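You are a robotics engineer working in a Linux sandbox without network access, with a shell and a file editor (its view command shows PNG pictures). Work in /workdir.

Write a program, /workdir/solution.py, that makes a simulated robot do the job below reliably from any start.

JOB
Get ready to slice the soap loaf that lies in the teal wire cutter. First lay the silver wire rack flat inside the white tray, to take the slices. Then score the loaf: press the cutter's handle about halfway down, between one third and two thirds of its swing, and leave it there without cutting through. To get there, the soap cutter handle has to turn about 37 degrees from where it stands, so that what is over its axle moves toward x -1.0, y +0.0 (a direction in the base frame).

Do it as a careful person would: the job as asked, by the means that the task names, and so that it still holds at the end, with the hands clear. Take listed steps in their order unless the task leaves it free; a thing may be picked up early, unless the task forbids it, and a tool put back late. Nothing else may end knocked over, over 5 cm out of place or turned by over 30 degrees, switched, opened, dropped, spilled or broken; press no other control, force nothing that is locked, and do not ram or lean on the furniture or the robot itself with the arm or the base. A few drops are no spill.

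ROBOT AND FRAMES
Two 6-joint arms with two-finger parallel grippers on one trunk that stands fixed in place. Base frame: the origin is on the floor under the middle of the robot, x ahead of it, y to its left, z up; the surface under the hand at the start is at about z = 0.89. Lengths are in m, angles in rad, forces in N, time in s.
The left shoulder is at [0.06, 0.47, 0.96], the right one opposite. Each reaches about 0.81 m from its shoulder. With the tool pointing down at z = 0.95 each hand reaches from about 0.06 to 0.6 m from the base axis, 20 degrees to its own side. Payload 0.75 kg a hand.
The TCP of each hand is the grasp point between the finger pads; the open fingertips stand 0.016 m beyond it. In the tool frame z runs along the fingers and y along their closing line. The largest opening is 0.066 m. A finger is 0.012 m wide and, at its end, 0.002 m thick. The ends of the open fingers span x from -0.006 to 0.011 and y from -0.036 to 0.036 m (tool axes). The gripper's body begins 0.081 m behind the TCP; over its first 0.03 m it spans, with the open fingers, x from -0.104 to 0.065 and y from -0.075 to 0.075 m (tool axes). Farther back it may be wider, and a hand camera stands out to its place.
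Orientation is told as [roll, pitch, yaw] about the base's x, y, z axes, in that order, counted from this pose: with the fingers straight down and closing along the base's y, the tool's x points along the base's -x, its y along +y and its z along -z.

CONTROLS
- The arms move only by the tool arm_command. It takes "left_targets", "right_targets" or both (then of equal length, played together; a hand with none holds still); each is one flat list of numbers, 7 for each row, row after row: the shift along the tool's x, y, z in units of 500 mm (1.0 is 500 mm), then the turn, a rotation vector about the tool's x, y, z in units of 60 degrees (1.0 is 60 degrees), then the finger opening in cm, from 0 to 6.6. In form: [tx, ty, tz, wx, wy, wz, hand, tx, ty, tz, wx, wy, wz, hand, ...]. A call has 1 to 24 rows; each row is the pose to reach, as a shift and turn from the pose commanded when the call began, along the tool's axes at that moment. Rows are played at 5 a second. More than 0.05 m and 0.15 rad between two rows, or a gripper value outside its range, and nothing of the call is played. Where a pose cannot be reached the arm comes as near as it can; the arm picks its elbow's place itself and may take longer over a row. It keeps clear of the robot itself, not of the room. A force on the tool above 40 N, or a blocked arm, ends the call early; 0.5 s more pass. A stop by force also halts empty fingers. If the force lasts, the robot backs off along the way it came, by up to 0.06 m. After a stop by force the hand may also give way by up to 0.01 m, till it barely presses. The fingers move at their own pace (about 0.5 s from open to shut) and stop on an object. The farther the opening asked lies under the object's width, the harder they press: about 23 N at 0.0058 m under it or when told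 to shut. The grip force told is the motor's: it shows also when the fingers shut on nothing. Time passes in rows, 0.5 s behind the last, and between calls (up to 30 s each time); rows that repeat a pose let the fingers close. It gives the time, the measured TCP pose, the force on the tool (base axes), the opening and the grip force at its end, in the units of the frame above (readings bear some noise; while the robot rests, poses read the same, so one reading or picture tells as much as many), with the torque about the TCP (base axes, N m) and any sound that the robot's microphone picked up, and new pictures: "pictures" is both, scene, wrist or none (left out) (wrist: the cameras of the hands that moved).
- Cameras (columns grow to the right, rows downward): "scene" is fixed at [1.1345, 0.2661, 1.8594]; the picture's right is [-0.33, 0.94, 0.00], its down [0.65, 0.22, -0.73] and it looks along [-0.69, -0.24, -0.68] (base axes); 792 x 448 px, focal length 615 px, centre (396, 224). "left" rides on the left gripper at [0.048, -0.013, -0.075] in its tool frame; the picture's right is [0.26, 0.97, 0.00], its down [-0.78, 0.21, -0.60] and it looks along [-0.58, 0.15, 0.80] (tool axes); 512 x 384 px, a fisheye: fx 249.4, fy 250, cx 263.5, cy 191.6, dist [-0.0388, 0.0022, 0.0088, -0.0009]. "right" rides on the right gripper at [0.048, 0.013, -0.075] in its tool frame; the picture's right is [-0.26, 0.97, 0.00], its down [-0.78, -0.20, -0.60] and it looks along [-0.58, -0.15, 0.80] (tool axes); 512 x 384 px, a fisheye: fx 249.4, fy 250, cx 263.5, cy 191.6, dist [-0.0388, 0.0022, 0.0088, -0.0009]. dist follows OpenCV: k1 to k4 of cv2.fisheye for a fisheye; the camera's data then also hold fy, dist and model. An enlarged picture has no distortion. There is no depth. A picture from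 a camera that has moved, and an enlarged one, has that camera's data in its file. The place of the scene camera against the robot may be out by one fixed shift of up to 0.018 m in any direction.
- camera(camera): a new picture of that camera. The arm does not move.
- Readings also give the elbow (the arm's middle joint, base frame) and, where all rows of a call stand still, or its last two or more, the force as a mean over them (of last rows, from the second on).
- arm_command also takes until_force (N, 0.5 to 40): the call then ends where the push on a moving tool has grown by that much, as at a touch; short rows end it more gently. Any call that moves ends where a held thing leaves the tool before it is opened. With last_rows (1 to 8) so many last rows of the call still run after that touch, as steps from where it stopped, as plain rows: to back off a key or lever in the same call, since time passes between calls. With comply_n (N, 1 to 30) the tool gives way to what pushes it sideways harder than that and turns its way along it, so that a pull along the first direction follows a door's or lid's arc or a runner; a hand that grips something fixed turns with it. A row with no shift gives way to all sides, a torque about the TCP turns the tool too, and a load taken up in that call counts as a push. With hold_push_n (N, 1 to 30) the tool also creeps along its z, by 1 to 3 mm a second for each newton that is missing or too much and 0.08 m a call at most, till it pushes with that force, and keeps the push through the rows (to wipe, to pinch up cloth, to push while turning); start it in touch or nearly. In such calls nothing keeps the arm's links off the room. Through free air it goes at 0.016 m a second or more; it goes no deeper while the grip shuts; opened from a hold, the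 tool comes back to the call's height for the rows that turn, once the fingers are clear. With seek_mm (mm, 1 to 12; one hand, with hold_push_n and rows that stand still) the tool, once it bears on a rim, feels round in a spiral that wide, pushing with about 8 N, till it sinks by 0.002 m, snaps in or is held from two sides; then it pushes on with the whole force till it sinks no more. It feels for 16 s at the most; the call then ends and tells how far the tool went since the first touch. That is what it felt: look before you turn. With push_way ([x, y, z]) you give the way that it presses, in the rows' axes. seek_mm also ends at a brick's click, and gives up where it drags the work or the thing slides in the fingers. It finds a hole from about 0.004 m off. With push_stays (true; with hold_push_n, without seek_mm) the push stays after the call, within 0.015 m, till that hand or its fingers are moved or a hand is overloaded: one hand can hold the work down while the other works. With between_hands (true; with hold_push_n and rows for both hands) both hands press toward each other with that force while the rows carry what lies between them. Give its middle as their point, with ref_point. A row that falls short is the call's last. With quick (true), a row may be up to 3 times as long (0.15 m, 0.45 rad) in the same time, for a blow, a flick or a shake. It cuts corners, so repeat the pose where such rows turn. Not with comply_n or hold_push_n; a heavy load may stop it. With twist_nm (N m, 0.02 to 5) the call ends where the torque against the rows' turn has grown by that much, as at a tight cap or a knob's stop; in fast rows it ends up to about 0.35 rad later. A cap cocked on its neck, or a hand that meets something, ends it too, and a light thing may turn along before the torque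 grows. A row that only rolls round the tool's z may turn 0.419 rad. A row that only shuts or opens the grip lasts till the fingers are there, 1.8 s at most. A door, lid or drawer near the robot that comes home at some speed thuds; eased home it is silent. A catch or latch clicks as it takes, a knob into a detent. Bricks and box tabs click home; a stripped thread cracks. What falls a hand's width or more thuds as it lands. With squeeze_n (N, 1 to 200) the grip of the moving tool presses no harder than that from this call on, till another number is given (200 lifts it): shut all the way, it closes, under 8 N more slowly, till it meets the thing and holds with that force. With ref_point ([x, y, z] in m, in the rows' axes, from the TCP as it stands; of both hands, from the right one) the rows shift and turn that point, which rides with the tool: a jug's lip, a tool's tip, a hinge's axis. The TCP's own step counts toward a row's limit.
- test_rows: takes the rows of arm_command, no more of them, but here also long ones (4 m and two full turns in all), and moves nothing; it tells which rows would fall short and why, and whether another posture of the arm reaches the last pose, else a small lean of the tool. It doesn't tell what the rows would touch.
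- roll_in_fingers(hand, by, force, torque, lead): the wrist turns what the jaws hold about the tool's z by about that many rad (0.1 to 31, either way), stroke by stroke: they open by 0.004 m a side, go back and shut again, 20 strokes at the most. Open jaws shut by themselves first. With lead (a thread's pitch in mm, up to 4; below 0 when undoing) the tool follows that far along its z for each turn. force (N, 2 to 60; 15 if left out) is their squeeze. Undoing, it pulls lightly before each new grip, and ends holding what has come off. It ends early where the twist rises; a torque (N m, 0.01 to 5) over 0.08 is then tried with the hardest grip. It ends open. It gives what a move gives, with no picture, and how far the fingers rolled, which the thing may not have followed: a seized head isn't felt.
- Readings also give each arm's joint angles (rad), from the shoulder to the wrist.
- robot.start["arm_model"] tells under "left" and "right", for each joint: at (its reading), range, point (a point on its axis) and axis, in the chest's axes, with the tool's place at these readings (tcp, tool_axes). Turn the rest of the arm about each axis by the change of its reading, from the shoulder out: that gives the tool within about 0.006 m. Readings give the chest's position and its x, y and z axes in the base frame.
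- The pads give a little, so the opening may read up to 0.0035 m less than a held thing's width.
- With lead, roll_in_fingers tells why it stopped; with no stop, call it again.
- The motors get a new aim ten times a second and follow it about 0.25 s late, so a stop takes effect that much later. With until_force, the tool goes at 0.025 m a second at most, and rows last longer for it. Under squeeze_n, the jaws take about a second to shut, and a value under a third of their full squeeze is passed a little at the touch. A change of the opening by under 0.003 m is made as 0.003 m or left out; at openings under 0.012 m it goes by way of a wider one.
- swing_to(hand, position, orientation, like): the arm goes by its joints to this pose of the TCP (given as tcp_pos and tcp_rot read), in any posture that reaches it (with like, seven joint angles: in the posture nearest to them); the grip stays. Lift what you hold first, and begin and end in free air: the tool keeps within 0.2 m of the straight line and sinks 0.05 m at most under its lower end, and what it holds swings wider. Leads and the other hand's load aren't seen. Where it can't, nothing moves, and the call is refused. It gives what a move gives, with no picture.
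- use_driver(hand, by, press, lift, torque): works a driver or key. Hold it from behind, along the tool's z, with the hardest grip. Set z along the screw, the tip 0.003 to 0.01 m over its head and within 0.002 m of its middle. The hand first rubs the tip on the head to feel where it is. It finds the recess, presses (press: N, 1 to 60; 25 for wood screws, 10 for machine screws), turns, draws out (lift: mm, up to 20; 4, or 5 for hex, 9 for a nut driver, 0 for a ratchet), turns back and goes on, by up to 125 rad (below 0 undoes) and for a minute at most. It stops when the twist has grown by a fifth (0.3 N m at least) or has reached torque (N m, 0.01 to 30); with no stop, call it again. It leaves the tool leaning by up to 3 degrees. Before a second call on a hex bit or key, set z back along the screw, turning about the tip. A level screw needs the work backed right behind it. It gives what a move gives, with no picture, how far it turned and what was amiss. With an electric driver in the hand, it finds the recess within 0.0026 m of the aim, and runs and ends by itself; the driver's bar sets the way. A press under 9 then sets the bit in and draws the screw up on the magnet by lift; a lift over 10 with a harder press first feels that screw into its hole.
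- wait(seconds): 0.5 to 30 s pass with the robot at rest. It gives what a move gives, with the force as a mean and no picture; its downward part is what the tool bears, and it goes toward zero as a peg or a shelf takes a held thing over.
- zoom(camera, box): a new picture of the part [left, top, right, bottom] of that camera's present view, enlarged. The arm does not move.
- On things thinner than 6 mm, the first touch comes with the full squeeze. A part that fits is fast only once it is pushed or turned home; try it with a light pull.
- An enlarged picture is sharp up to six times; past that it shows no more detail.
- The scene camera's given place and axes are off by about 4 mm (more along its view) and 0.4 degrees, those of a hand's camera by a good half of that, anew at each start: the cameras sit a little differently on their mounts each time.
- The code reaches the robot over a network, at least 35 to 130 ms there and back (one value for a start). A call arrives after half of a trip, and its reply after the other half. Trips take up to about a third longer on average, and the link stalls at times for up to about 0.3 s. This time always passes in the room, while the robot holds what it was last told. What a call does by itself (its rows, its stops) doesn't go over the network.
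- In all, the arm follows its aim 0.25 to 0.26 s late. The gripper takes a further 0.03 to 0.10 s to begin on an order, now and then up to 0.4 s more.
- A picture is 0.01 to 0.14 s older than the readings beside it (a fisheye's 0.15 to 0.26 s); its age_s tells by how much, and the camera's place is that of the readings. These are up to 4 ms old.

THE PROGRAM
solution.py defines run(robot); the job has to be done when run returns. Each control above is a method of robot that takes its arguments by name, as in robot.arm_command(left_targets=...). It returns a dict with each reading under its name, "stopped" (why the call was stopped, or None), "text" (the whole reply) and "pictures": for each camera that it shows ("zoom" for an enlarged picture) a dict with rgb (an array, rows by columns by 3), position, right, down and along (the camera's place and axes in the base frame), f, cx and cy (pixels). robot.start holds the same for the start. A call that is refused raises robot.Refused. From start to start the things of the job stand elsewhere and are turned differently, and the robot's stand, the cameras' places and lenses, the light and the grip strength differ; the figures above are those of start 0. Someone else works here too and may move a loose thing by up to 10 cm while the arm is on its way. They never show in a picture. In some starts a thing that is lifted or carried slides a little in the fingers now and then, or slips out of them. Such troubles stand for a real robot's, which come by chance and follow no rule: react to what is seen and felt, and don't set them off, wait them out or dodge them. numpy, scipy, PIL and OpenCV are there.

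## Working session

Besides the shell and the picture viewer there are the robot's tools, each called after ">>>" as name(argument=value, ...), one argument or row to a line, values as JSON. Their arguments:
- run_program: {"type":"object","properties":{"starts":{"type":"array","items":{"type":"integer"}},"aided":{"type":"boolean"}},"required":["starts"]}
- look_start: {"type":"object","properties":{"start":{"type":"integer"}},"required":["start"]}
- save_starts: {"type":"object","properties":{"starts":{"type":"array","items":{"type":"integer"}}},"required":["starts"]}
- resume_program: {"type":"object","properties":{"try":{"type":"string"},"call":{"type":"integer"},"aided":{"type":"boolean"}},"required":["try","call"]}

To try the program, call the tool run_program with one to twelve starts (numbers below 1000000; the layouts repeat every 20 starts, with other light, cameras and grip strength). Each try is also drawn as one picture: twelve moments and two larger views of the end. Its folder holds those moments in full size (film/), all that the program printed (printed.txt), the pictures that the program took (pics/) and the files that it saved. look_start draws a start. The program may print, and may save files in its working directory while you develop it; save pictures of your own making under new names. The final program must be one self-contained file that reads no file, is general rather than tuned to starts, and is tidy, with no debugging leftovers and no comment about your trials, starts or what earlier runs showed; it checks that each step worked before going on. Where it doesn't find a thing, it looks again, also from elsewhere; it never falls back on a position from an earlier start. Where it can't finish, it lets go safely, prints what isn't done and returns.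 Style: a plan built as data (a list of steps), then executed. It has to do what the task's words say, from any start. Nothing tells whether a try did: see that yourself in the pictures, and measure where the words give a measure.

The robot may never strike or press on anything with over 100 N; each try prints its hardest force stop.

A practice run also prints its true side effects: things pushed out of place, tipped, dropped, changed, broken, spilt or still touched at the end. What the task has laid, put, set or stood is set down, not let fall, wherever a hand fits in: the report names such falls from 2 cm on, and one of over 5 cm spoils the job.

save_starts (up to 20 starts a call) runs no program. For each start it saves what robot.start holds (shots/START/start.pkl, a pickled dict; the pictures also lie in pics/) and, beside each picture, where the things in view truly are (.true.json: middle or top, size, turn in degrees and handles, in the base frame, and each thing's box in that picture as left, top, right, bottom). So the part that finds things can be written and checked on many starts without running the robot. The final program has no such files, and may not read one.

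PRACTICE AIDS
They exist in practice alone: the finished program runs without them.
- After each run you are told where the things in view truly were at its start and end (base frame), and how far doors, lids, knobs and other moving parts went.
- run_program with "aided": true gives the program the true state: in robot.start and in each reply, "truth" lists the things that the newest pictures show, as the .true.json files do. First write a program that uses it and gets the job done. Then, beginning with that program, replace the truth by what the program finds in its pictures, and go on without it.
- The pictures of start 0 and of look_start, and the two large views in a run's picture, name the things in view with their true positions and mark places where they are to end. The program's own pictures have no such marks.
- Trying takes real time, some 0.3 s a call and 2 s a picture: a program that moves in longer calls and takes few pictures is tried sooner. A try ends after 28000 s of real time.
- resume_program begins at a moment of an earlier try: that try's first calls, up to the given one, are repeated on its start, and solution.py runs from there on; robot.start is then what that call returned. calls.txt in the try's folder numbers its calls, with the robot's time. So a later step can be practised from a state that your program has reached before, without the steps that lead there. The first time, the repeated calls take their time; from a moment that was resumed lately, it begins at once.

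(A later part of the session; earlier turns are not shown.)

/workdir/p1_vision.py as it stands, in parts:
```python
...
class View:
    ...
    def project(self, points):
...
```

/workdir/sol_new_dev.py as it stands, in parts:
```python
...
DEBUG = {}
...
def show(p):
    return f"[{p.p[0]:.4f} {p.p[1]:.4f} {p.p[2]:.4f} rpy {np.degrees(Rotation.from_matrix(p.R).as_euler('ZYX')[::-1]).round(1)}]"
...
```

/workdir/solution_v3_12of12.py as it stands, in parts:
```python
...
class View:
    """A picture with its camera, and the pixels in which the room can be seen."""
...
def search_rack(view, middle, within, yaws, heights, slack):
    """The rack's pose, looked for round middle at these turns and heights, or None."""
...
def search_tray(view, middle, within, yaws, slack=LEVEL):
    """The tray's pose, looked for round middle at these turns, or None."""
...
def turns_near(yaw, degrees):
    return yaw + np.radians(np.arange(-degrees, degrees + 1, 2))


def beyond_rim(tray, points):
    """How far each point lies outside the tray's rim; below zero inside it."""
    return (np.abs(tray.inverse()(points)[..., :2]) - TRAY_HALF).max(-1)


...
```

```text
truly, at the end (base frame, m): wire drying rack middle [0.365, -0.239, 0.905], turned -83.0 degrees; white drying tray top [0.362, -0.239, 0.894], turned 96.0 degrees; soap cutter handle middle [0.56, 0.15, 1.048], turned to 38.7 degrees (shut 0.0, open 74.0); alcohol spray bottle trigger middle [0.38, -0.559, 1.07], turned to -0.0 degrees (shut 0.0, open 20.0); eleventh wire peg middle [0.447, 0.298, 1.076], turned to -0.0 degrees (shut 0.0, open 360.0); alcohol spray bottle middle [0.38, -0.59, 1.002], turned -90.0 degrees; tenth wire peg middle [0.447, 0.27, 1.076], turned to -0.0 degrees (shut 0.0, open 360.0); ninth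 wire peg middle [0.447, 0.241, 1.076], turned to 0.0 degrees (shut 0.0, open 360.0); soap loaf middle [0.442, 0.554, 0.939], turned -166.0 degrees; soap loaf middle [0.471, 0.461, 0.939], turned -166.0 degrees; eighth wire peg middle [0.447, 0.213, 1.076], turned to -0.0 degrees (shut 0.0, open 360.0); seventh wire peg middle [0.447, 0.184, 1.076], turned to -0.0 degrees (shut 0.0, open 360.0); sixth wire peg middle [0.447, 0.155, 1.076], turned to 0.0 degrees (shut 0.0, open 360.0); drying tray middle [0.362, -0.239, 0.901], turned 96.0 degrees; fifth wire peg middle [0.447, 0.127, 1.076], turned to 0.0 degrees (shut 0.0, open 360.0); fourth wire peg middle [0.447, 0.098, 1.076], turned to -0.0 degrees (shut 0.0, open 360.0)
truly, parts that move: soap cutter handle turns from 0 (shut) to 74 (open) degrees: 74 at the start, 38.5 to 74.3 on the way, 38.7 at the end; alcohol spray bottle trigger turns from 0 (shut) to 20 (open) degrees: -0 at the start, -0 to -0 on the way, -0 at the end; eleventh wire peg turns from 0 (shut) to 360 (open) degrees: -0 at the start, -0 to -0 on the way, -0 at the end; tenth wire peg turns from 0 (shut) to 360 (open) degrees: -0 at the start, -0 to -0 on the way, -0 at the end; ninth wire peg turns from 0 (shut) to 360 (open) degrees: 0 at the start, 0 to 0 on the way, 0 at the end; eighth wire peg turns from 0 (shut) to 360 (open) degrees: -0 at the start, -0 to -0 on the way, -0 at the end; seventh wire peg turns from 0 (shut) to 360 (open) degrees: -0 at the start, -0 to -0 on the way, -0 at the end; sixth wire peg turns from 0 (shut) to 360 (open) degrees: 0 at the start, 0 to 0 on the way, 0 at the end
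Trouble: the right arm was stopped: stopped in row 3 (right hand): the held thing left the tool; the commanded pose is now the measured one
Done: lay the wire rack flat inside the tray
Done: press the cutter's handle halfway down

start 131: the program ran to its end; ended at 166 s after 94 calls; force stops 0; side effects: none; picture: runs/030_start131/film.png
truly, at the start (base frame, m): wire drying rack middle [0.663, -0.086, 0.901], turned -176.0 degrees; white drying tray top [0.39, -0.2, 0.894], turned 90.0 degrees; soap cutter handle middle [0.636, 0.2, 1.049], turned to 74.0 degrees (shut 0.0, open 74.0); alcohol spray bottle trigger middle [0.38, -0.509, 1.07], turned to -0.0 degrees (shut 0.0, open 20.0); alcohol spray bottle middle [0.38, -0.54, 1.002], turned -90.0 degrees; soap loaf middle [0.471, 0.511, 0.939], turned -166.0 degrees; eleventh wire peg middle [0.559, 0.348, 1.138], turned to -0.0 degrees (shut 0.0, open 360.0); soap loaf middle [0.442, 0.604, 0.939], turned -166.0 degrees; tenth wire peg middle [0.559, 0.32, 1.138], turned to -0.0 degrees (shut 0.0, open 360.0); ninth wire peg middle [0.559, 0.291, 1.138], turned to 0.0 degrees (shut 0.0, open 360.0); eighth wire peg middle [0.559, 0.263, 1.138], turned to -0.0 degrees (shut 0.0, open 360.0); seventh wire peg middle [0.559, 0.234, 1.138], turned to -0.0 degrees (shut 0.0, open 360.0); sixth wire peg middle [0.559, 0.205, 1.138], turned to 0.0 degrees (shut 0.0, open 360.0); drying tray middle [0.39, -0.2, 0.901], turned 90.0 degrees; soap loaf middle [0.519, 0.203, 0.954], turned 90.0 degrees; fourth wire peg middle [0.559, 0.148, 1.138], turned to -0.0 degrees (shut 0.0, open 360.0)
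truly, at the end (base frame, m): wire drying rack middle [0.392, -0.2, 0.905], turned -88.0 degrees; white drying tray top [0.39, -0.2, 0.894], turned 90.0 degrees; soap cutter handle middle [0.56, 0.2, 1.048], turned to 38.7 degrees (shut 0.0, open 74.0); alcohol spray bottle trigger middle [0.38, -0.509, 1.07], turned to -0.0 degrees (shut 0.0, open 20.0); tenth wire peg middle [0.447, 0.32, 1.076], turned to -0.0 degrees (shut 0.0, open 360.0); alcohol spray bottle middle [0.38, -0.54, 1.002], turned -90.0 degrees; ninth wire peg middle [0.447, 0.291, 1.076], turned to 0.0 degrees (shut 0.0, open 360.0); eighth wire peg middle [0.447, 0.263, 1.076], turned to -0.0 degrees (shut 0.0, open 360.0); seventh wire peg middle [0.447, 0.234, 1.076], turned to -0.0 degrees (shut 0.0, open 360.0); soap loaf middle [0.471, 0.511, 0.939], turned -166.0 degrees; soap loaf middle [0.442, 0.604, 0.939], turned -166.0 degrees; fourth wire peg middle [0.447, 0.148, 1.076], turned to -0.0 degrees (shut 0.0, open 360.0); third wire peg middle [0.447, 0.12, 1.076], turned to -0.0 degrees (shut 0.0, open 360.0); drying tray middle [0.39, -0.2, 0.901], turned 90.0 degrees; soap loaf middle [0.518, 0.203, 0.954], turned 90.0 degrees; second wire peg middle [0.447, 0.091, 1.076], turned to -0.0 degrees (shut 0.0, open 360.0)
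truly, parts that move: soap cutter handle turns from 0 (shut) to 74 (open) degrees: 74 at the start, 38.1 to 74.8 on the way, 38.7 at the end; alcohol spray bottle trigger turns from 0 (shut) to 20 (open) degrees: -0 at the start, -0 to -0 on the way, -0 at the end; eleventh wire peg turns from 0 (shut) to 360 (open) degrees: -0 at the start, -0 to -0 on the way, -0 at the end; tenth wire peg turns from 0 (shut) to 360 (open) degrees: -0 at the start, -0 to -0 on the way, -0 at the end; ninth wire peg turns from 0 (shut) to 360 (open) degrees: 0 at the start, 0 to 0 on the way, 0 at the end; eighth wire peg turns from 0 (shut) to 360 (open) degrees: -0 at the start, -0 to -0 on the way, -0 at the end; seventh wire peg turns from 0 (shut) to 360 (open) degrees: -0 at the start, -0 to -0 on the way, -0 at the end; sixth wire peg turns from 0 (shut) to 360 (open) degrees: 0 at the start, 0 to 0 on the way, 0 at the end
Done: lay the wire rack flat inside the tray
Done: press the cutter's handle halfway down

start 132: the program ran to its end; ended at 109 s after 63 calls; force stops 1, the hardest at 40 N; side effects: none; picture: runs/030_start132/film.png
truly, at the start (base frame, m): wire drying rack middle [0.652, -0.235, 0.901], turned 150.0 degrees; white drying tray top [0.359, -0.305, 0.894], turned -85.0 degrees; soap cutter handle middle [0.636, 0.1, 1.049], turned to 74.0 degrees (shut 0.0, open 74.0); alcohol spray bottle trigger middle [0.38, -0.609, 1.07], turned to -0.0 degrees (shut 0.0, open 20.0); soap loaf middle [0.442, 0.504, 0.939], turned -166.0 degrees; alcohol spray bottle middle [0.38, -0.64, 1.002], turned -90.0 degrees; soap loaf middle [0.471, 0.411, 0.939], turned -166.0 degrees; drying tray middle [0.359, -0.305, 0.901], turned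 -85.0 degrees; tenth wire peg middle [0.559, 0.22, 1.138], turned to -0.0 degrees (shut 0.0, open 360.0); scrap tub middle [0.4, 0.74, 0.93], turned 93.0 degrees; eighth wire peg middle [0.559, 0.163, 1.138], turned to -0.0 degrees (shut 0.0, open 360.0); seventh wire peg middle [0.559, 0.134, 1.138], turned to -0.0 degrees (shut 0.0, open 360.0)
truly, at the end (base frame, m): wire drying rack middle [0.367, -0.294, 0.905], turned 90.0 degrees; white drying tray top [0.359, -0.305, 0.894], turned -85.0 degrees; soap cutter handle middle [0.558, 0.1, 1.047], turned to 37.7 degrees (shut 0.0, open 74.0); alcohol spray bottle trigger middle [0.38, -0.609, 1.07], turned to -0.0 degrees (shut 0.0, open 20.0); eleventh wire peg middle [0.444, 0.248, 1.074], turned to -0.0 degrees (shut 0.0, open 360.0); alcohol spray bottle middle [0.38, -0.64, 1.002], turned -90.0 degrees; soap loaf middle [0.442, 0.504, 0.939], turned -166.0 degrees; tenth wire peg middle [0.444, 0.22, 1.074], turned to -0.0 degrees (shut 0.0, open 360.0); soap loaf middle [0.471, 0.411, 0.939], turned -166.0 degrees; ninth wire peg middle [0.444, 0.191, 1.074], turned to 0.0 degrees (shut 0.0, open 360.0); drying tray middle [0.359, -0.305, 0.901], turned -85.0 degrees; eighth wire peg middle [0.444, 0.163, 1.074], turned to -0.0 degrees (shut 0.0, open 360.0); seventh wire peg middle [0.444, 0.134, 1.074], turned to -0.0 degrees (shut 0.0, open 360.0); scrap tub middle [0.4, 0.74, 0.93], turned 93.0 degrees; sixth wire peg middle [0.444, 0.106, 1.074], turned to 0.0 degrees (shut 0.0, open 360.0)
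truly, parts that move: soap cutter handle turns from 0 (shut) to 74 (open) degrees: 74 at the start, 37.4 to 74.3 on the way, 37.7 at the end; alcohol spray bottle trigger turns from 0 (shut) to 20 (open) degrees: -0 at the start, -0 to -0 on the way, -0 at the end; tenth wire peg turns from 0 (shut) to 360 (open) degrees: -0 at the start, -0 to -0 on the way, -0 at the end; eighth wire peg turns from 0 (shut) to 360 (open) degrees: -0 at the start, -0 to -0 on the way, -0 at the end; seventh wire peg turns from 0 (shut) to 360 (open) degrees: -0 at the start, -0 to -0 on the way, -0 at the end; first wire peg turns from 0 (shut) to 360 (open) degrees: 0 at the start, 0 to 0 on the way, 0 at the end; second wire peg turns from 0 (shut) to 360 (open) degrees: -0 at the start, -0 to -0 on the way, -0 at the end; third wire peg turns from 0 (shut) to 360 (open) degrees: -0 at the start, -0 to -0 on the way, -0 at the end
Done: lay the wire rack flat inside the tray
Done: press the cutter's handle halfway down

start 133: the program ran to its end; ended at 208 s after 112 calls; force stops 0; side effects: none; picture: runs/030_start133/film.png
truly, at the start (base frame, m): wire drying rack middle [0.684, -0.299, 0.901], turned -22.0 degrees; white drying tray top [0.39, -0.3, 0.894], turned 90.0 degrees; soap cutter handle middle [0.636, 0.1, 1.049], turned to 74.0 degrees (shut 0.0, open 74.0); alcohol spray bottle trigger middle [0.38, -0.609, 1.07], turned to -0.0 degrees (shut 0.0, open 20.0); soap loaf middle [0.442, 0.504, 0.939], turned -166.0 degrees; alcohol spray bottle middle [0.38, -0.64, 1.002], turned -90.0 degrees; soap loaf middle [0.471, 0.411, 0.939], turned -166.0 degrees; drying tray middle [0.39, -0.3, 0.901], turned 90.0 degrees; scrap tub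 middle [0.4, 0.74, 0.93], turned 93.0 degrees
truly, at the end (base frame, m): wire drying rack middle [0.396, -0.305, 0.905], turned -92.0 degrees; white drying tray top [0.378, -0.298, 0.894], turned 91.0 degrees; soap cutter handle middle [0.558, 0.1, 1.047], turned to 37.5 degrees (shut 0.0, open 74.0); alcohol spray bottle trigger middle [0.38, -0.609, 1.07], turned to -0.0 degrees (shut 0.0, open 20.0); alcohol spray bottle middle [0.38, -0.64, 1.002], turned -90.0 degrees; soap loaf middle [0.442, 0.504, 0.939], turned -166.0 degrees; tenth wire peg middle [0.444, 0.22, 1.073], turned to -0.0 degrees (shut 0.0, open 360.0); soap loaf middle [0.471, 0.411, 0.939], turned -166.0 degrees; ninth wire peg middle [0.444, 0.191, 1.073], turned to 0.0 degrees (shut 0.0, open 360.0); drying tray middle [0.378, -0.298, 0.901], turned 91.0 degrees; eighth wire peg middle [0.444, 0.163, 1.073], turned to -0.0 degrees (shut 0.0, open 360.0); seventh wire peg middle [0.444, 0.134, 1.073], turned to -0.0 degrees (shut 0.0, open 360.0); scrap tub middle [0.4, 0.74, 0.93], turned 93.0 degrees
truly, parts that move: soap cutter handle turns from 0 (shut) to 74 (open) degrees: 74 at the start, 37.4 to 74.1 on the way, 37.5 at the end; alcohol spray bottle trigger turns from 0 (shut) to 20 (open) degrees: -0 at the start, -0 to -0 on the way, -0 at the end; first wire peg turns from 0 (shut) to 360 (open) degrees: 0 at the start, 0 to 0 on the way, 0 at the end; kitchen scale tare button slides from 0 (shut) to 2 (open) mm: -0 at the start, -0 to -0 on the way, -0 at the end; second wire peg turns from 0 (shut) to 360 (open) degrees: -0 at the start, -0 to -0 on the way, -0 at the end; third wire peg turns from 0 (shut) to 360 (open) degrees: -0 at the start, -0 to -0 on the way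, -0 at the end; fourth wire peg turns from 0 (shut) to 360 (open) degrees: -0 at the start, -0 to -0 on the way, -0 at the end; ninth wire peg turns from 0 (shut) to 360 (open) degrees: 0 at the start, 0 to 0 on the way, 0 at the end
Trouble: the right arm was stopped: stopped in row 4 (right hand): the held thing left the tool; the commanded pose is now the measured one
Trouble: the right arm was stopped: stopped in row 4 (right hand): the held thing left the tool; the commanded pose is now the measured one
Done: lay the wire rack flat inside the tray
Done: press the cutter's handle halfway down

start 134: the program ran to its end; ended at 120 s after 67 calls; force stops 1, the hardest at 40 N; side effects: none; picture: runs/030_start134/film.png
truly, at the start (base frame, m): wire drying rack middle [0.61, -0.25, 0.901], turned -104.0 degrees; white drying tray top [0.369, -0.334, 0.894], turned -87.0 degrees; soap cutter handle middle [0.636, 0.1, 1.049], turned to 74.0 degrees (shut 0.0, open 74.0); alcohol spray bottle trigger middle [0.38, -0.609, 1.07], turned to -0.0 degrees (shut 0.0, open 20.0); soap loaf middle [0.442, 0.504, 0.939], turned -166.0 degrees; alcohol spray bottle middle [0.38, -0.64, 1.002], turned -90.0 degrees; soap loaf middle [0.471, 0.411, 0.939], turned -166.0 degrees; drying tray middle [0.369, -0.334, 0.901], turned -87.0 degrees; scrap tub middle [0.4, 0.74, 0.93], turned 93.0 degrees; seventh wire peg middle [0.559, 0.134, 1.138], turned to -0.0 degrees (shut 0.0, open 360.0)
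truly, at the end (base frame, m): wire drying rack middle [0.372, -0.333, 0.905], turned -91.0 degrees; white drying tray top [0.369, -0.334, 0.894], turned -87.0 degrees; soap cutter handle middle [0.562, 0.1, 1.049], turned to 39.5 degrees (shut 0.0, open 74.0); alcohol spray bottle trigger middle [0.38, -0.609, 1.07], turned to -0.0 degrees (shut 0.0, open 20.0); alcohol spray bottle middle [0.38, -0.64, 1.002], turned -90.0 degrees; soap loaf middle [0.442, 0.504, 0.939], turned -166.0 degrees; soap loaf middle [0.471, 0.411, 0.939], turned -166.0 degrees; tenth wire peg middle [0.449, 0.22, 1.078], turned to -0.0 degrees (shut 0.0, open 360.0); drying tray middle [0.369, -0.334, 0.901], turned -87.0 degrees; ninth wire peg middle [0.449, 0.191, 1.078], turned to 0.0 degrees (shut 0.0, open 360.0); eighth wire peg middle [0.449, 0.163, 1.078], turned to -0.0 degrees (shut 0.0, open 360.0); seventh wire peg middle [0.449, 0.134, 1.078], turned to -0.0 degrees (shut 0.0, open 360.0); scrap tub middle [0.4, 0.74, 0.93], turned 93.0 degrees; sixth wire peg middle [0.449, 0.106, 1.078], turned to 0.0 degrees (shut 0.0, open 360.0)
truly, parts that move: soap cutter handle turns from 0 (shut) to 74 (open) degrees: 74 at the start, 39.5 to 74.4 on the way, 39.5 at the end; alcohol spray bottle trigger turns from 0 (shut) to 20 (open) degrees: -0 at the start, -0 to -0 on the way, -0 at the end; seventh wire peg turns from 0 (shut) to 360 (open) degrees: -0 at the start, -0 to -0 on the way, -0 at the end; first wire peg turns from 0 (shut) to 360 (open) degrees: 0 at the start, 0 to 0 on the way, 0 at the end; second wire peg turns from 0 (shut) to 360 (open) degrees: -0 at the start, -0 to -0 on the way, -0 at the end; fifth wire peg turns from 0 (shut) to 360 (open) degrees: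 0 at the start, 0 to 0 on the way, 0 at the end; third wire peg turns from 0 (shut) to 360 (open) degrees: -0 at the start, -0 to -0 on the way, -0 at the end; fourth wire peg turns from 0 (shut) to 360 (open) degrees: -0 at the start, -0 to -0 on the way, -0 at the end
Done: lay the wire rack flat inside the tray
Done: press the cutter's handle halfway down

start 135: the program ran to its end; ended at 111 s after 64 calls; force stops 1, the hardest at 40 N; side effects: none; picture: runs/030_start135/film.png
truly, at the start (base frame, m): wire drying rack middle [0.7, -0.302, 0.901], turned -48.0 degrees; white drying tray top [0.39, -0.3, 0.894], turned 90.0 degrees; soap cutter handle middle [0.636, 0.1, 1.049], turned to 74.0 degrees (shut 0.0, open 74.0); alcohol spray bottle trigger middle [0.38, -0.609, 1.07], turned to -0.0 degrees (shut 0.0, open 20.0); soap loaf middle [0.442, 0.504, 0.939], turned -166.0 degrees; alcohol spray bottle middle [0.38, -0.64, 1.002], turned -90.0 degrees; soap loaf middle [0.471, 0.411, 0.939], turned -166.0 degrees; drying tray middle [0.39, -0.3, 0.901], turned 90.0 degrees; scrap tub middle [0.4, 0.74, 0.93], turned 93.0 degrees; sixth wire peg middle [0.559, 0.105, 1.138], turned to 0.0 degrees (shut 0.0, open 360.0)
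truly, at the end (base frame, m): wire drying rack middle [0.399, -0.301, 0.905], turned -87.0 degrees; white drying tray top [0.39, -0.3, 0.894], turned 90.0 degrees; soap cutter handle middle [0.562, 0.1, 1.049], turned to 39.3 degrees (shut 0.0, open 74.0); alcohol spray bottle trigger middle [0.38, -0.609, 1.07], turned to -0.0 degrees (shut 0.0, open 20.0); alcohol spray bottle middle [0.38, -0.64, 1.002], turned -90.0 degrees; eleventh wire peg middle [0.448, 0.248, 1.078], turned to -0.0 degrees (shut 0.0, open 360.0); soap loaf middle [0.442, 0.504, 0.939], turned -166.0 degrees; soap loaf middle [0.471, 0.411, 0.939], turned -166.0 degrees; tenth wire peg middle [0.448, 0.22, 1.078], turned to -0.0 degrees (shut 0.0, open 360.0); drying tray middle [0.39, -0.3, 0.901], turned 90.0 degrees; scrap tub middle [0.4, 0.74, 0.93], turned 93.0 degrees; sixth wire peg middle [0.448, 0.105, 1.078], turned to 0.0 degrees (shut 0.0, open 360.0); fifth wire peg middle [0.448, 0.077, 1.078], turned to 0.0 degrees (shut 0.0, open 360.0)
truly, parts that move: soap cutter handle turns from 0 (shut) to 74 (open) degrees: 74 at the start, 39.3 to 74.2 on the way, 39.3 at the end; alcohol spray bottle trigger turns from 0 (shut) to 20 (open) degrees: -0 at the start, -0 to -0 on the way, -0 at the end; sixth wire peg turns from 0 (shut) to 360 (open) degrees: 0 at the start, 0 to 0 on the way, 0 at the end; first wire peg turns from 0 (shut) to 360 (open) degrees: 0 at the start, 0 to 0 on the way, 0 at the end; fifth wire peg turns from 0 (shut) to 360 (open) degrees: 0 at the start, 0 to 0 on the way, 0 at the end; kitchen scale tare button slides from 0 (shut) to 2 (open) mm: -0 at the start, -0 to -0 on the way, -0 at the end; tenth wire peg turns from 0 (shut) to 360 (open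) degrees: -0 at the start, -0 to -0 on the way, -0 at the end; eleventh wire peg turns from 0 (shut) to 360 (open) degrees: -0 at the start, -0 to -0 on the way, -0 at the end
Done: lay the wire rack flat inside the tray
Done: press the cutter's handle halfway down
```

View /workdir/runs/030_start125/film.png

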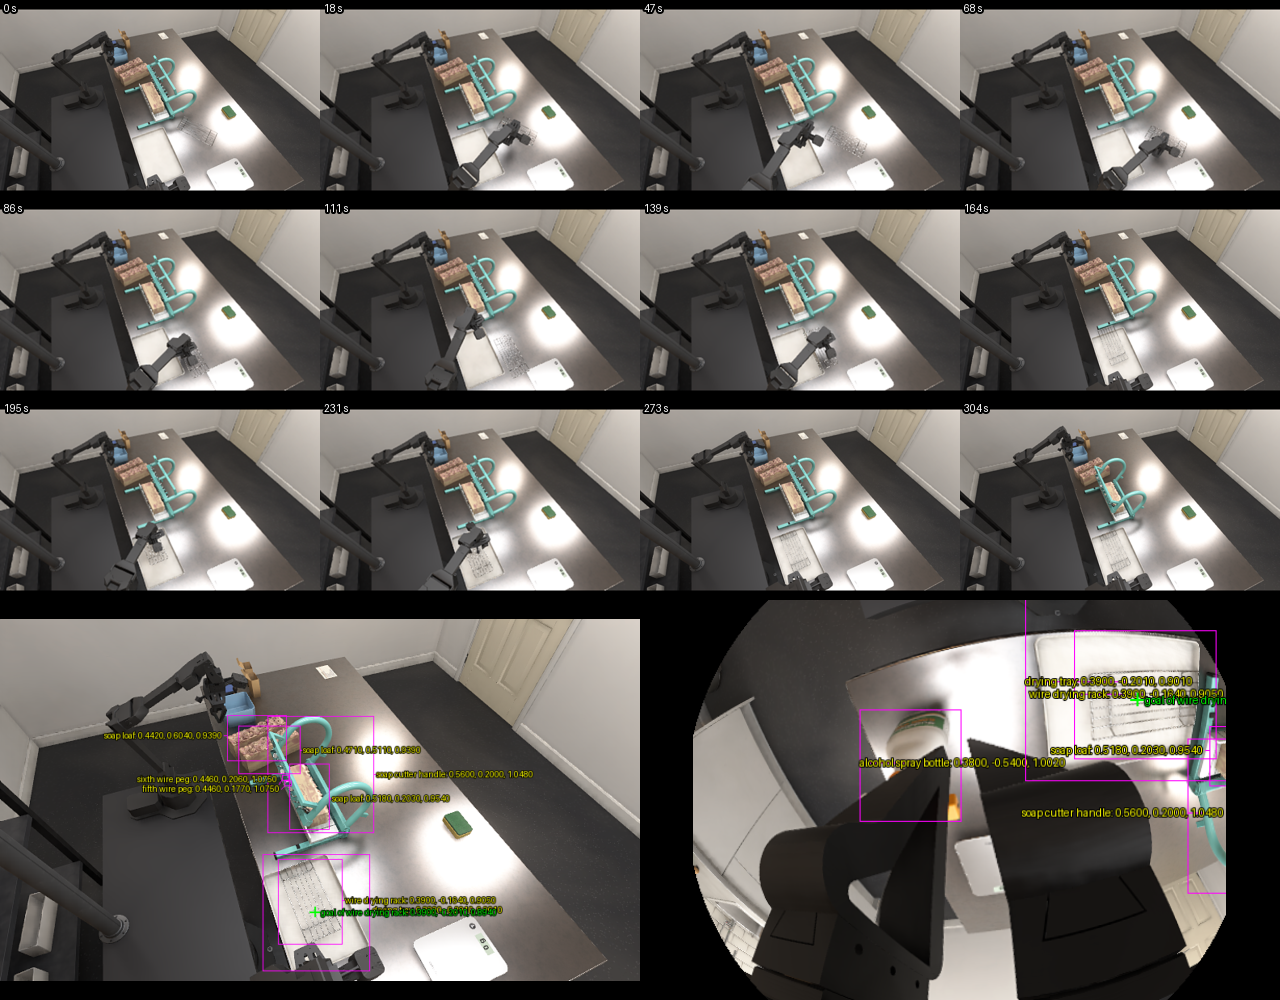

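View /workdir/runs/030_start124/film.png

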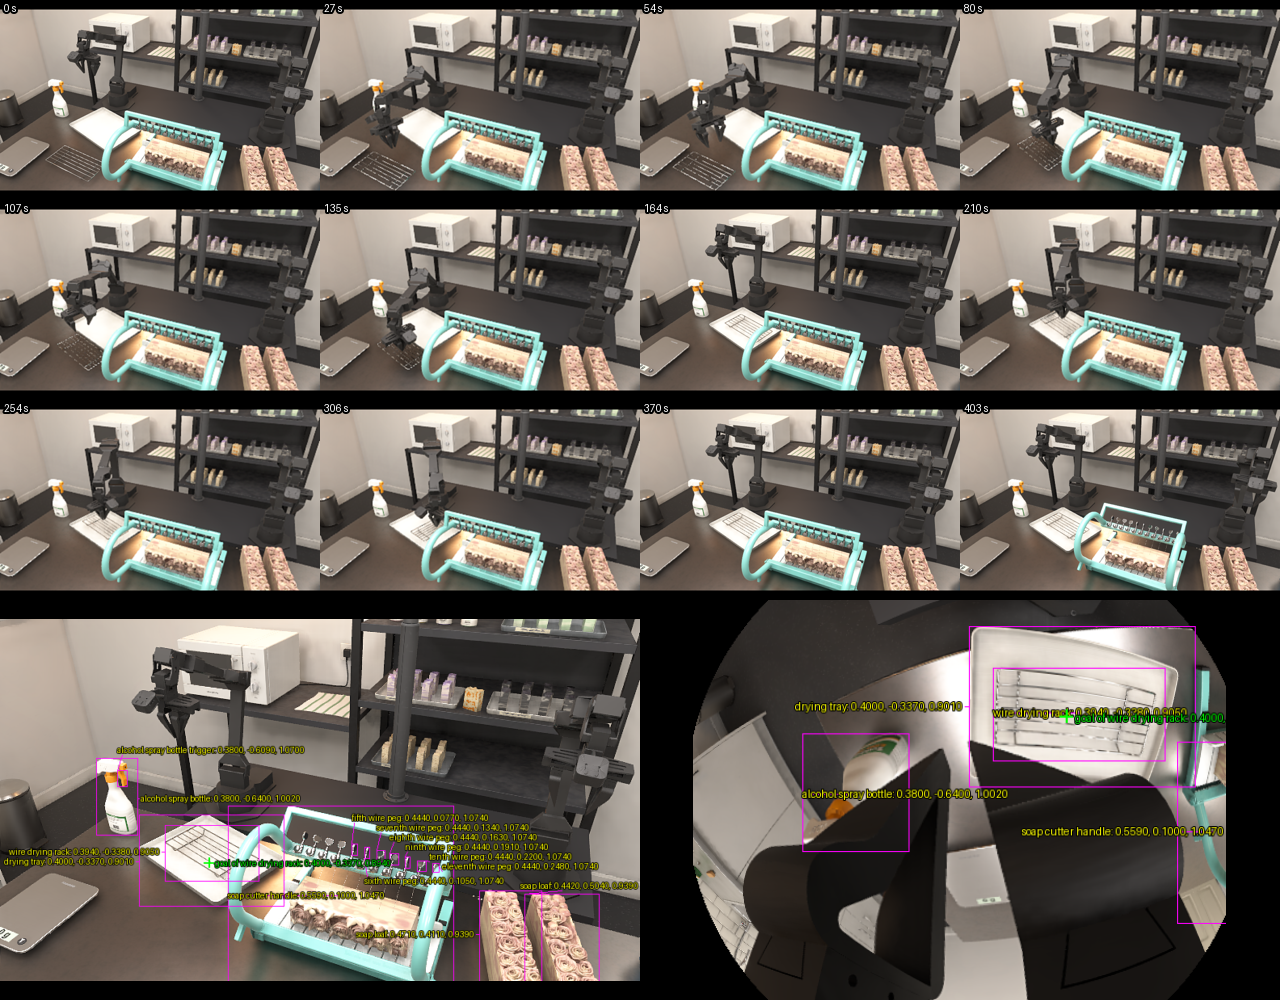

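```bash
cd /workdir && cp solution.py solution_v3_12of12.py && cat > t18.py <<'E'
import json, glob, sys, numpy as np
from PIL import Image
import sol_new_dev as S
def load(f):
    d=json.load(open(f+'.json')); d['rgb']=np.array(Image.open(f+'.png').convert('RGB')); return S.View(d)
for d in sys.argv[1:]:
    print(d)
    fs=sorted(f[:-4] for f in glob.glob(d+'/pics/*.png'))
    for sc,zo in [(a,b) for a,b in zip(fs,fs[1:]) if a.endswith('scene') and b.endswith('zoom')]:
        v,z=load(sc),load(zo)
        t0=S.search_tray(v,S.WORK_AREA+[-0.06,0,S.TRAY_Z],0.36,S.ANY_TURN,S.LEVEL)
        t=S.search_tray(z,t0.p,0.03,S.turns_near(t0.yaw,4)); dt=S.DEBUG['tray']
        a=S.search_rack(z,np.array([*t.p[:2],S.RACK_Z+S.TRAY_FLOOR]),0.13,S.ANY_TURN,[0],S.TILTED); da=S.DEBUG['rack']
        b=S.search_rack(v,S.WORK_AREA+[0.04,0,S.RACK_Z],0.36,S.ANY_TURN,[0],S.TILTED); db=S.DEBUG['rack']
        print(' ',sc[-9:],'tray',t.p[:2].round(3),'| near',a and (S.show(a),da,S.beyond_rim(t,a(S.RACK_BORDER)).max().round(3)),'| ov',b and S.show(b),db)
E
python t18.py runs/030_start125 runs/030_start124 runs/030_start128
```

```text
runs/030_start125
  001_scene tray [ 0.381 -0.197] | near None | ov [0.6986 -0.1437 0.9103 rpy [ -0.5   0.3 -53.8]] (106.3, 118, 21.0, 22)
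  017_scene tray [ 0.381 -0.125] | near None | ov [0.7124 -0.2299 0.9101 rpy [ -1.3   1.3 -53.7]] (105.9, 118, 20.8, 22)
  059_scene tray [ 0.381 -0.125] | near None | ov [0.5793 -0.2734 0.9105 rpy [ -0.4  -0.5 -89.6]] (99.1, 118, 16.7, 22)
  105_scene tray [ 0.381 -0.197] | near ('[0.3842 -0.1211 0.9145 rpy [ -2.2   1.7 -88.9]]', (114.1, 118, 19.0, 22), 0.038) | ov [0.3840 -0.1186 0.9114 rpy [ -2.2   4.1 -88.7]] (109.2, 118, 20.1, 22)
  141_scene tray [ 0.381 -0.166] | near ('[0.3831 -0.1945 0.9144 rpy [ -1.5  -0.4 -89.1]]', (111.4, 118, 19.1, 22), -0.011) | ov [0.3831 -0.1917 0.9106 rpy [ -1.2  -0.2 -89.1]] (107.3, 118, 20.7, 22)
  176_scene tray [ 0.381 -0.162] | near ('[0.3836 -0.1592 0.9144 rpy [ -1.7  -0.2 -88.8]]', (115.0, 118, 20.0, 22), -0.035) | ov [0.3836 -0.1568 0.9105 rpy [ -0.1   0.6 -88.7]] (106.5, 118, 19.3, 22)
runs/030_start124
  001_scene tray [ 0.38  -0.333] | near None | ov [0.6553 -0.3084 0.9104 rpy [ 0.8  0.2 84.3]] (114.1, 118, 19.9, 22)
  017_scene tray [ 0.378 -0.339] | near None | ov [0.7096 -0.3260 0.9105 rpy [ 0.8  0.2 84.1]] (116.2, 118, 21.2, 22)
  056_scene tray [ 0.386 -0.341] | near None | ov [0.5830 -0.3301 0.9105 rpy [ 1.2  0.3 72.2]] (111.0, 118, 19.1, 22)
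  107_scene tray [ 0.379 -0.35 ] | near ('[0.3859 -0.3163 0.9146 rpy [ 0.7  0.5 74. ]]', (100.2, 118, 18.0, 22), -0.003) | ov [0.3808 -0.3210 0.9107 rpy [ 1.2  0.8 74.2]] (99.1, 118, 19.1, 22)
  144_scene tray [ 0.384 -0.337] | near ('[0.3687 -0.3776 0.9145 rpy [  -0.7    1.4 -110.4]]', (109.1, 118, 15.6, 22), 0.004) | ov [0.3637 -0.3822 0.9107 rpy [  -1.4    1.4 -110.4]] (110.2, 118, 16.4, 22)
  175_scene tray [ 0.365 -0.383] | near ('[0.3843 -0.3380 0.9146 rpy [ 0.6  0.4 70.9]]', (98.7, 118, 16.5, 22), 0.01) | ov [0.3792 -0.3428 0.9107 rpy [ 1.2  0.7 71.2]] (98.5, 118, 16.2, 22)
  217_scene tray [ 0.378 -0.339] | near ('[0.3568 -0.2802 0.9144 rpy [ -0.1   2.2 -18.7]]', (83.6, 118, 12.4, 22), 0.049) | ov [0.3607 -0.2873 0.9105 rpy [ -0.7  -3.6 -12.3]] (80.4, 118, 12.6, 22)
  258_scene tray [ 0.387 -0.341] | near ('[0.3776 -0.3386 0.9146 rpy [ 0.6  0.8 74. ]]', (99.4, 118, 16.3, 22), -0.038) | ov [0.3717 -0.3459 0.9106 rpy [ 1.3  0.3 73.5]] (100.2, 118, 15.9, 22)
runs/030_start128
  001_scene tray [ 0.39  -0.251] | near None | ov [0.6511 -0.2377 0.9102 rpy [   0.3   -1.6 -125.1]] (115.7, 118, 20.9, 22)
  036_scene tray [ 0.39  -0.251] | near None | ov [0.6344 -0.2401 0.9103 rpy [   0.1   -1.3 -119.6]] (115.6, 118, 21.0, 22)
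  077_scene tray [ 0.39  -0.251] | near None | ov [0.6126 -0.2434 0.9101 rpy [   0.1   -1.4 -114.2]] (114.9, 118, 20.3, 22)
  109_scene tray [ 0.39  -0.251] | near None | ov [0.6035 -0.2462 0.9106 rpy [  -0.    -1.4 -111. ]] (116.2, 118, 21.2, 22)
  153_scene tray [ 0.39  -0.251] | near ('[0.3906 -0.2481 0.9142 rpy [  0.8  -0.9 -89.7]]', (114.6, 118, 19.1, 22), -0.037) | ov [0.3866 -0.2460 0.9103 rpy [ -0.   -0.5 -89.8]] (116.1, 118, 21.1, 22)
```

```bash
cd /workdir && sed -n 95,150p p1_vision.py; awk '/-- the tray/{p=1} /-- the cutter/{p=0} p' p1_vision.py
cat > t19.py <<'E'
import json, glob, sys, numpy as np, cv2
from PIL import Image
import sol_new_dev as S
def load(f):
    d=json.load(open(f+'.json')); d['rgb']=np.array(Image.open(f+'.png').convert('RGB')); return S.View(d)
items=[('030_start125','001_scene','002_zoom'),('030_start125','017_scene','018_zoom'),('030_start125','176_scene','177_zoom'),('030_start124','001_scene','002_zoom'),('030_start124','107_scene','108_zoom'),('030_start124','175_scene','176_zoom')]
W=Image.new('RGB',(1536,768))
for i,(d,sc,zo) in enumerate(items):
    v,z=load(f'runs/{d}/pics/{sc}'),load(f'runs/{d}/pics/{zo}')
    t0=S.search_tray(v,S.WORK_AREA+[-0.06,0,S.TRAY_Z],0.36,S.ANY_TURN,S.LEVEL); d0=S.DEBUG['tray']
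    t=S.search_tray(z,t0.p,0.03,S.turns_near(t0.yaw,4)); print(d,sc,S.show(t0),d0,'\n    ',S.show(t),S.DEBUG['tray'])
    im=z.rgb.copy().astype(np.uint8)
    c=t(np.array([[a,b,0] for a,b in [(1,1),(1,-1),(-1,-1),(-1,1)]])*[*S.TRAY_HALF,0])
    cv2.polylines(im,[z.project(c).round().astype(np.int32)],True,(255,0,0),1)
    W.paste(Image.fromarray(im).resize((512,384)),((i%3)*512,(i//3)*384))
W.save('vtray.png')
E
python t19.py
```

```text
        x, y, z = np.moveaxis((np.asarray(points) - self.pose.p) @ self.pose.R, -1, 0)
        if self.fisheye:
            r = np.hypot(x, y) + 1e-12
            t = np.arctan2(r, z)
            scale = t * np.polyval([*self.data["dist"][::-1], 1], np.minimum(t, 1.6) ** 2) / r
        else:
            scale = 1 / np.maximum(z, 1e-6)
        return np.stack([self.data["cx"] + self.f * x * scale,
                         self.data["cy"] + self.data.get("fy", self.f) * y * scale], -1)

    def rays(self, pixels):
        xy = (pixels - [self.data["cx"], self.data["cy"]]) / [self.f, self.data.get("fy", self.f)]
        ahead = np.ones(len(xy))
        if self.fisheye:
            t = r = np.linalg.norm(xy, axis=1) + 1e-9
            for _ in range(5):
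                t = r / np.polyval([*self.data["dist"][::-1], 1], t ** 2)
            ahead = r / np.tan(t)
        return unit(np.column_stack([xy, ahead])) @ self.pose.R.T

    def metres_per_pixel(self, points):
        return np.linalg.norm(np.asarray(points) - self.pose.p, axis=-1) / self.f

    def hide(self, corners, margin):
        """Mark the convex body with these corners as something that blocks the view."""
        corners = np.asarray(corners)
        share = np.linspace(0, 1, 7)[:, None, None, None]
        pixels = self.project((share * corners[:, None] + (1 - share) * corners).reshape(-1, 3))
        hull = cv2.convexHull(np.clip(pixels, -4000, 4000).astype(np.int32))
        cv2.fillConvexPoly(self.clear, hull, 0)
        cv2.polylines(self.clear, [hull], True, 0, 2 * margin)

    def thin_marks(self, at):
        """How much each pixel looks like a wire, bright or dark, at the distance of this point."""
        size = 2 * int(np.clip(0.004 / self.metres_per_pixel(at), 3, 12)) + 1
        grey = cv2.cvtColor(self.rgb, cv2.COLOR_RGB2GRAY)
        contrast = np.abs(cv2.GaussianBlur(grey.astype(np.float32), (0, 0), 0.5) - cv2.medianBlur(grey, size))
        return contrast ** 2 / (contrast ** 2 + 14.0 ** 2)

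    def brightness(self):
        """The logarithm of the weakest colour: high on white things only."""
        return np.log(cv2.GaussianBlur(self.rgb.min(2).astype(np.float32), (0, 0), 0.8) + 10)

    def white(self):
        return (self.brightness() > np.log(140)) * self.clear

    def teal(self):
        """1 on teal pixels, once the light's colour cast is taken out."""
        image = cv2.GaussianBlur(self.rgb.astype(np.float32), (0, 0), 0.6)
        greys = image[(image.min(2) > np.maximum(25, 0.7 * image.max(2))) & (image.max(2) < 245)]
        cast = np.median(greys / greys[:, 1:2], axis=0) if len(greys) else 1
        r, g, b = np.moveaxis(image / cast, -1, 0)
        hue = (g - r > 0.13 * g + 4) & (b - r > 0.45 * (g - r)) & (b - r < 1.45 * (g - r))
        return (hue & (g > (50 if self.fisheye else 95))).astype(np.float32)


# ---------------------------------------------------------------- the tray

# The tray's frame: x along its length, origin in the middle of its rim's plane.
TRAY_HALF = np.array([0.165, 0.115])
TRAY_HEIGHT, TRAY_FLOOR, TRAY_TAPER = 0.021, 0.004, 0.008


def tray_outline(camera):
    """The tray's contour from this point of its frame: on each side the rim, or the foot where that shows."""
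    lines = []
    for axis in (0, 1):
        out, along = np.eye(3)[axis], np.eye(3)[1 - axis] * (TRAY_HALF[1 - axis] - 0.02)
        for side in (-1, 1):
            edge = side * out * TRAY_HALF[axis]
            if (camera - edge) @ (side * out * TRAY_HEIGHT - UP * TRAY_TAPER) > 0:
                edge = edge - side * out * TRAY_TAPER - UP * TRAY_HEIGHT
            lines.append((edge - along, edge + along, 0.0015))
    return Outline(lines, piece=0.02)


def search_tray(view, middle, within, yaws, slack=LEVEL):
    """The tray's pose, looked for round middle at these turns, or None."""
    cell = 0.003

    def rate(image, clear, whites):
        floor = np.round(2 * TRAY_HALF / cell).astype(int) - 8 | 1
        total = cv2.blur(whites, tuple(floor), borderType=cv2.BORDER_CONSTANT)
        for axis in (0, 1):
            step = np.abs(np.gradient(smooth(image, 1.5, 1 - axis), axis=axis)) * (clear > 0.99)
            edge = smooth(np.minimum(step / 0.05, 1), 1.0, axis)
            edge -= smooth(edge, 5.0, axis)
            half, length = TRAY_HALF[1 - axis], 2 * TRAY_HALF[axis]
            for side in (-1, 1):
                total += np.sqrt(np.maximum(lines_at(edge, [side * half], cell, length, axis), 0) + 0.01)
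        return total

    images = [view.brightness(), cv2.erode(view.clear, np.ones((7, 7), np.uint8)), view.white()]
    tops = seen_from_above(view, images, middle, within + 0.21, cell)
    return fit_tray(view, distinct(search_level(tops, rate, middle, within, cell, yaws, 2), 6), slack)


def fit_tray(view, guesses, slack=LEVEL):
    """The tray's pose near one of these guesses, or None: its sides show, and the white lies inside them."""
    marks, white = edge_marks(view.brightness(), 0.05), view.white()
    floor = grid(np.linspace(-0.14, 0.14, 9), np.linspace(-0.09, 0.09, 7), [0])
    best, most = None, -np.inf
    for guess in guesses:
        outline = tray_outline(guess.inverse()(view.pose.p))
        pose, support, _ = outline.fit(view, marks, guess, slack)
        bands = [outline.points[:, 6] * [*1 + by / TRAY_HALF, 1] for by in (-0.007, 0.007)]
        share, inside, outside = [sample(white, view.project(pose(points))).mean() for points in (floor, *bands)]
        sides_show = (np.bincount(outline.line, support) > 2).sum() >= 3 and support.sum() > 20
        rating = support.mean() + inside - outside
        DEBUG["last"] = (np.bincount(outline.line, support).round(1).tolist(), round(float(share), 2), round(float(inside), 2), round(float(outside), 2), round(float(rating), 2))
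        if sides_show and share > 0.5 and rating > most:
            best, most = pose, rating
            DEBUG["tray"] = DEBUG["last"]
    return best


030_start125 001_scene [0.3802 -0.1971 0.9110 rpy [-0.   0.  89.9]] ([5.4, 9.4, 14.3, 14.6], 0.96, 0.92, 0.56, 1.23) 
     [0.3810 -0.1974 0.9110 rpy [-0.   0.  89.7]] ([4.5, 9.7, 14.2, 14.4], 0.94, 0.87, 0.52, 1.21)
030_start125 017_scene [0.3804 -0.1229 0.9110 rpy [-0.  0. 90.]] ([3.8, 7.2, 12.3, 14.6], 0.95, 0.96, 0.59, 1.13) 
     [0.3813 -0.1253 0.9110 rpy [-0.   0.  89.7]] ([1.9, 6.9, 11.6, 14.6], 0.92, 0.88, 0.35, 1.24)
030_start125 176_scene [0.3802 -0.1596 0.9110 rpy [-0.  -0.  90.1]] ([3.5, 4.9, 13.8, 14.7], 0.97, 0.93, 0.46, 1.21) 
     [0.3811 -0.1625 0.9110 rpy [-0.   0.  89.7]] ([2.5, 7.7, 13.4, 14.5], 0.96, 0.88, 0.4, 1.25)
030_start124 001_scene [0.3782 -0.3469 0.9110 rpy [ 0. -0. 71.]] ([7.9, 7.7, 13.0, 9.5], 0.98, 0.95, 0.09, 1.62) 
     [0.3799 -0.3334 0.9110 rpy [-0.   0.  72.4]] ([2.7, 9.7, 14.1, 5.9], 0.87, 0.7, 0.09, 1.26)
030_start124 107_scene [0.3793 -0.3462 0.9110 rpy [ 0.  -0.  70.5]] ([7.9, 7.8, 13.4, 9.6], 0.98, 0.95, 0.09, 1.63) 
     [0.3791 -0.3496 0.9110 rpy [ 0.  -0.  70.1]] ([1.0, 6.8, 8.3, 7.5], 0.89, 0.68, 0.02, 1.13)
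030_start124 175_scene [0.3787 -0.3470 0.9110 rpy [ 0.  -0.  70.8]] ([8.3, 7.1, 13.4, 9.6], 0.98, 0.95, 0.09, 1.63) 
     [0.3647 -0.3829 0.9110 rpy [-0.  -0.  72.8]] ([1.0, 3.1, 12.4, 7.2], 0.71, 0.62, 0.2, 0.89)
```

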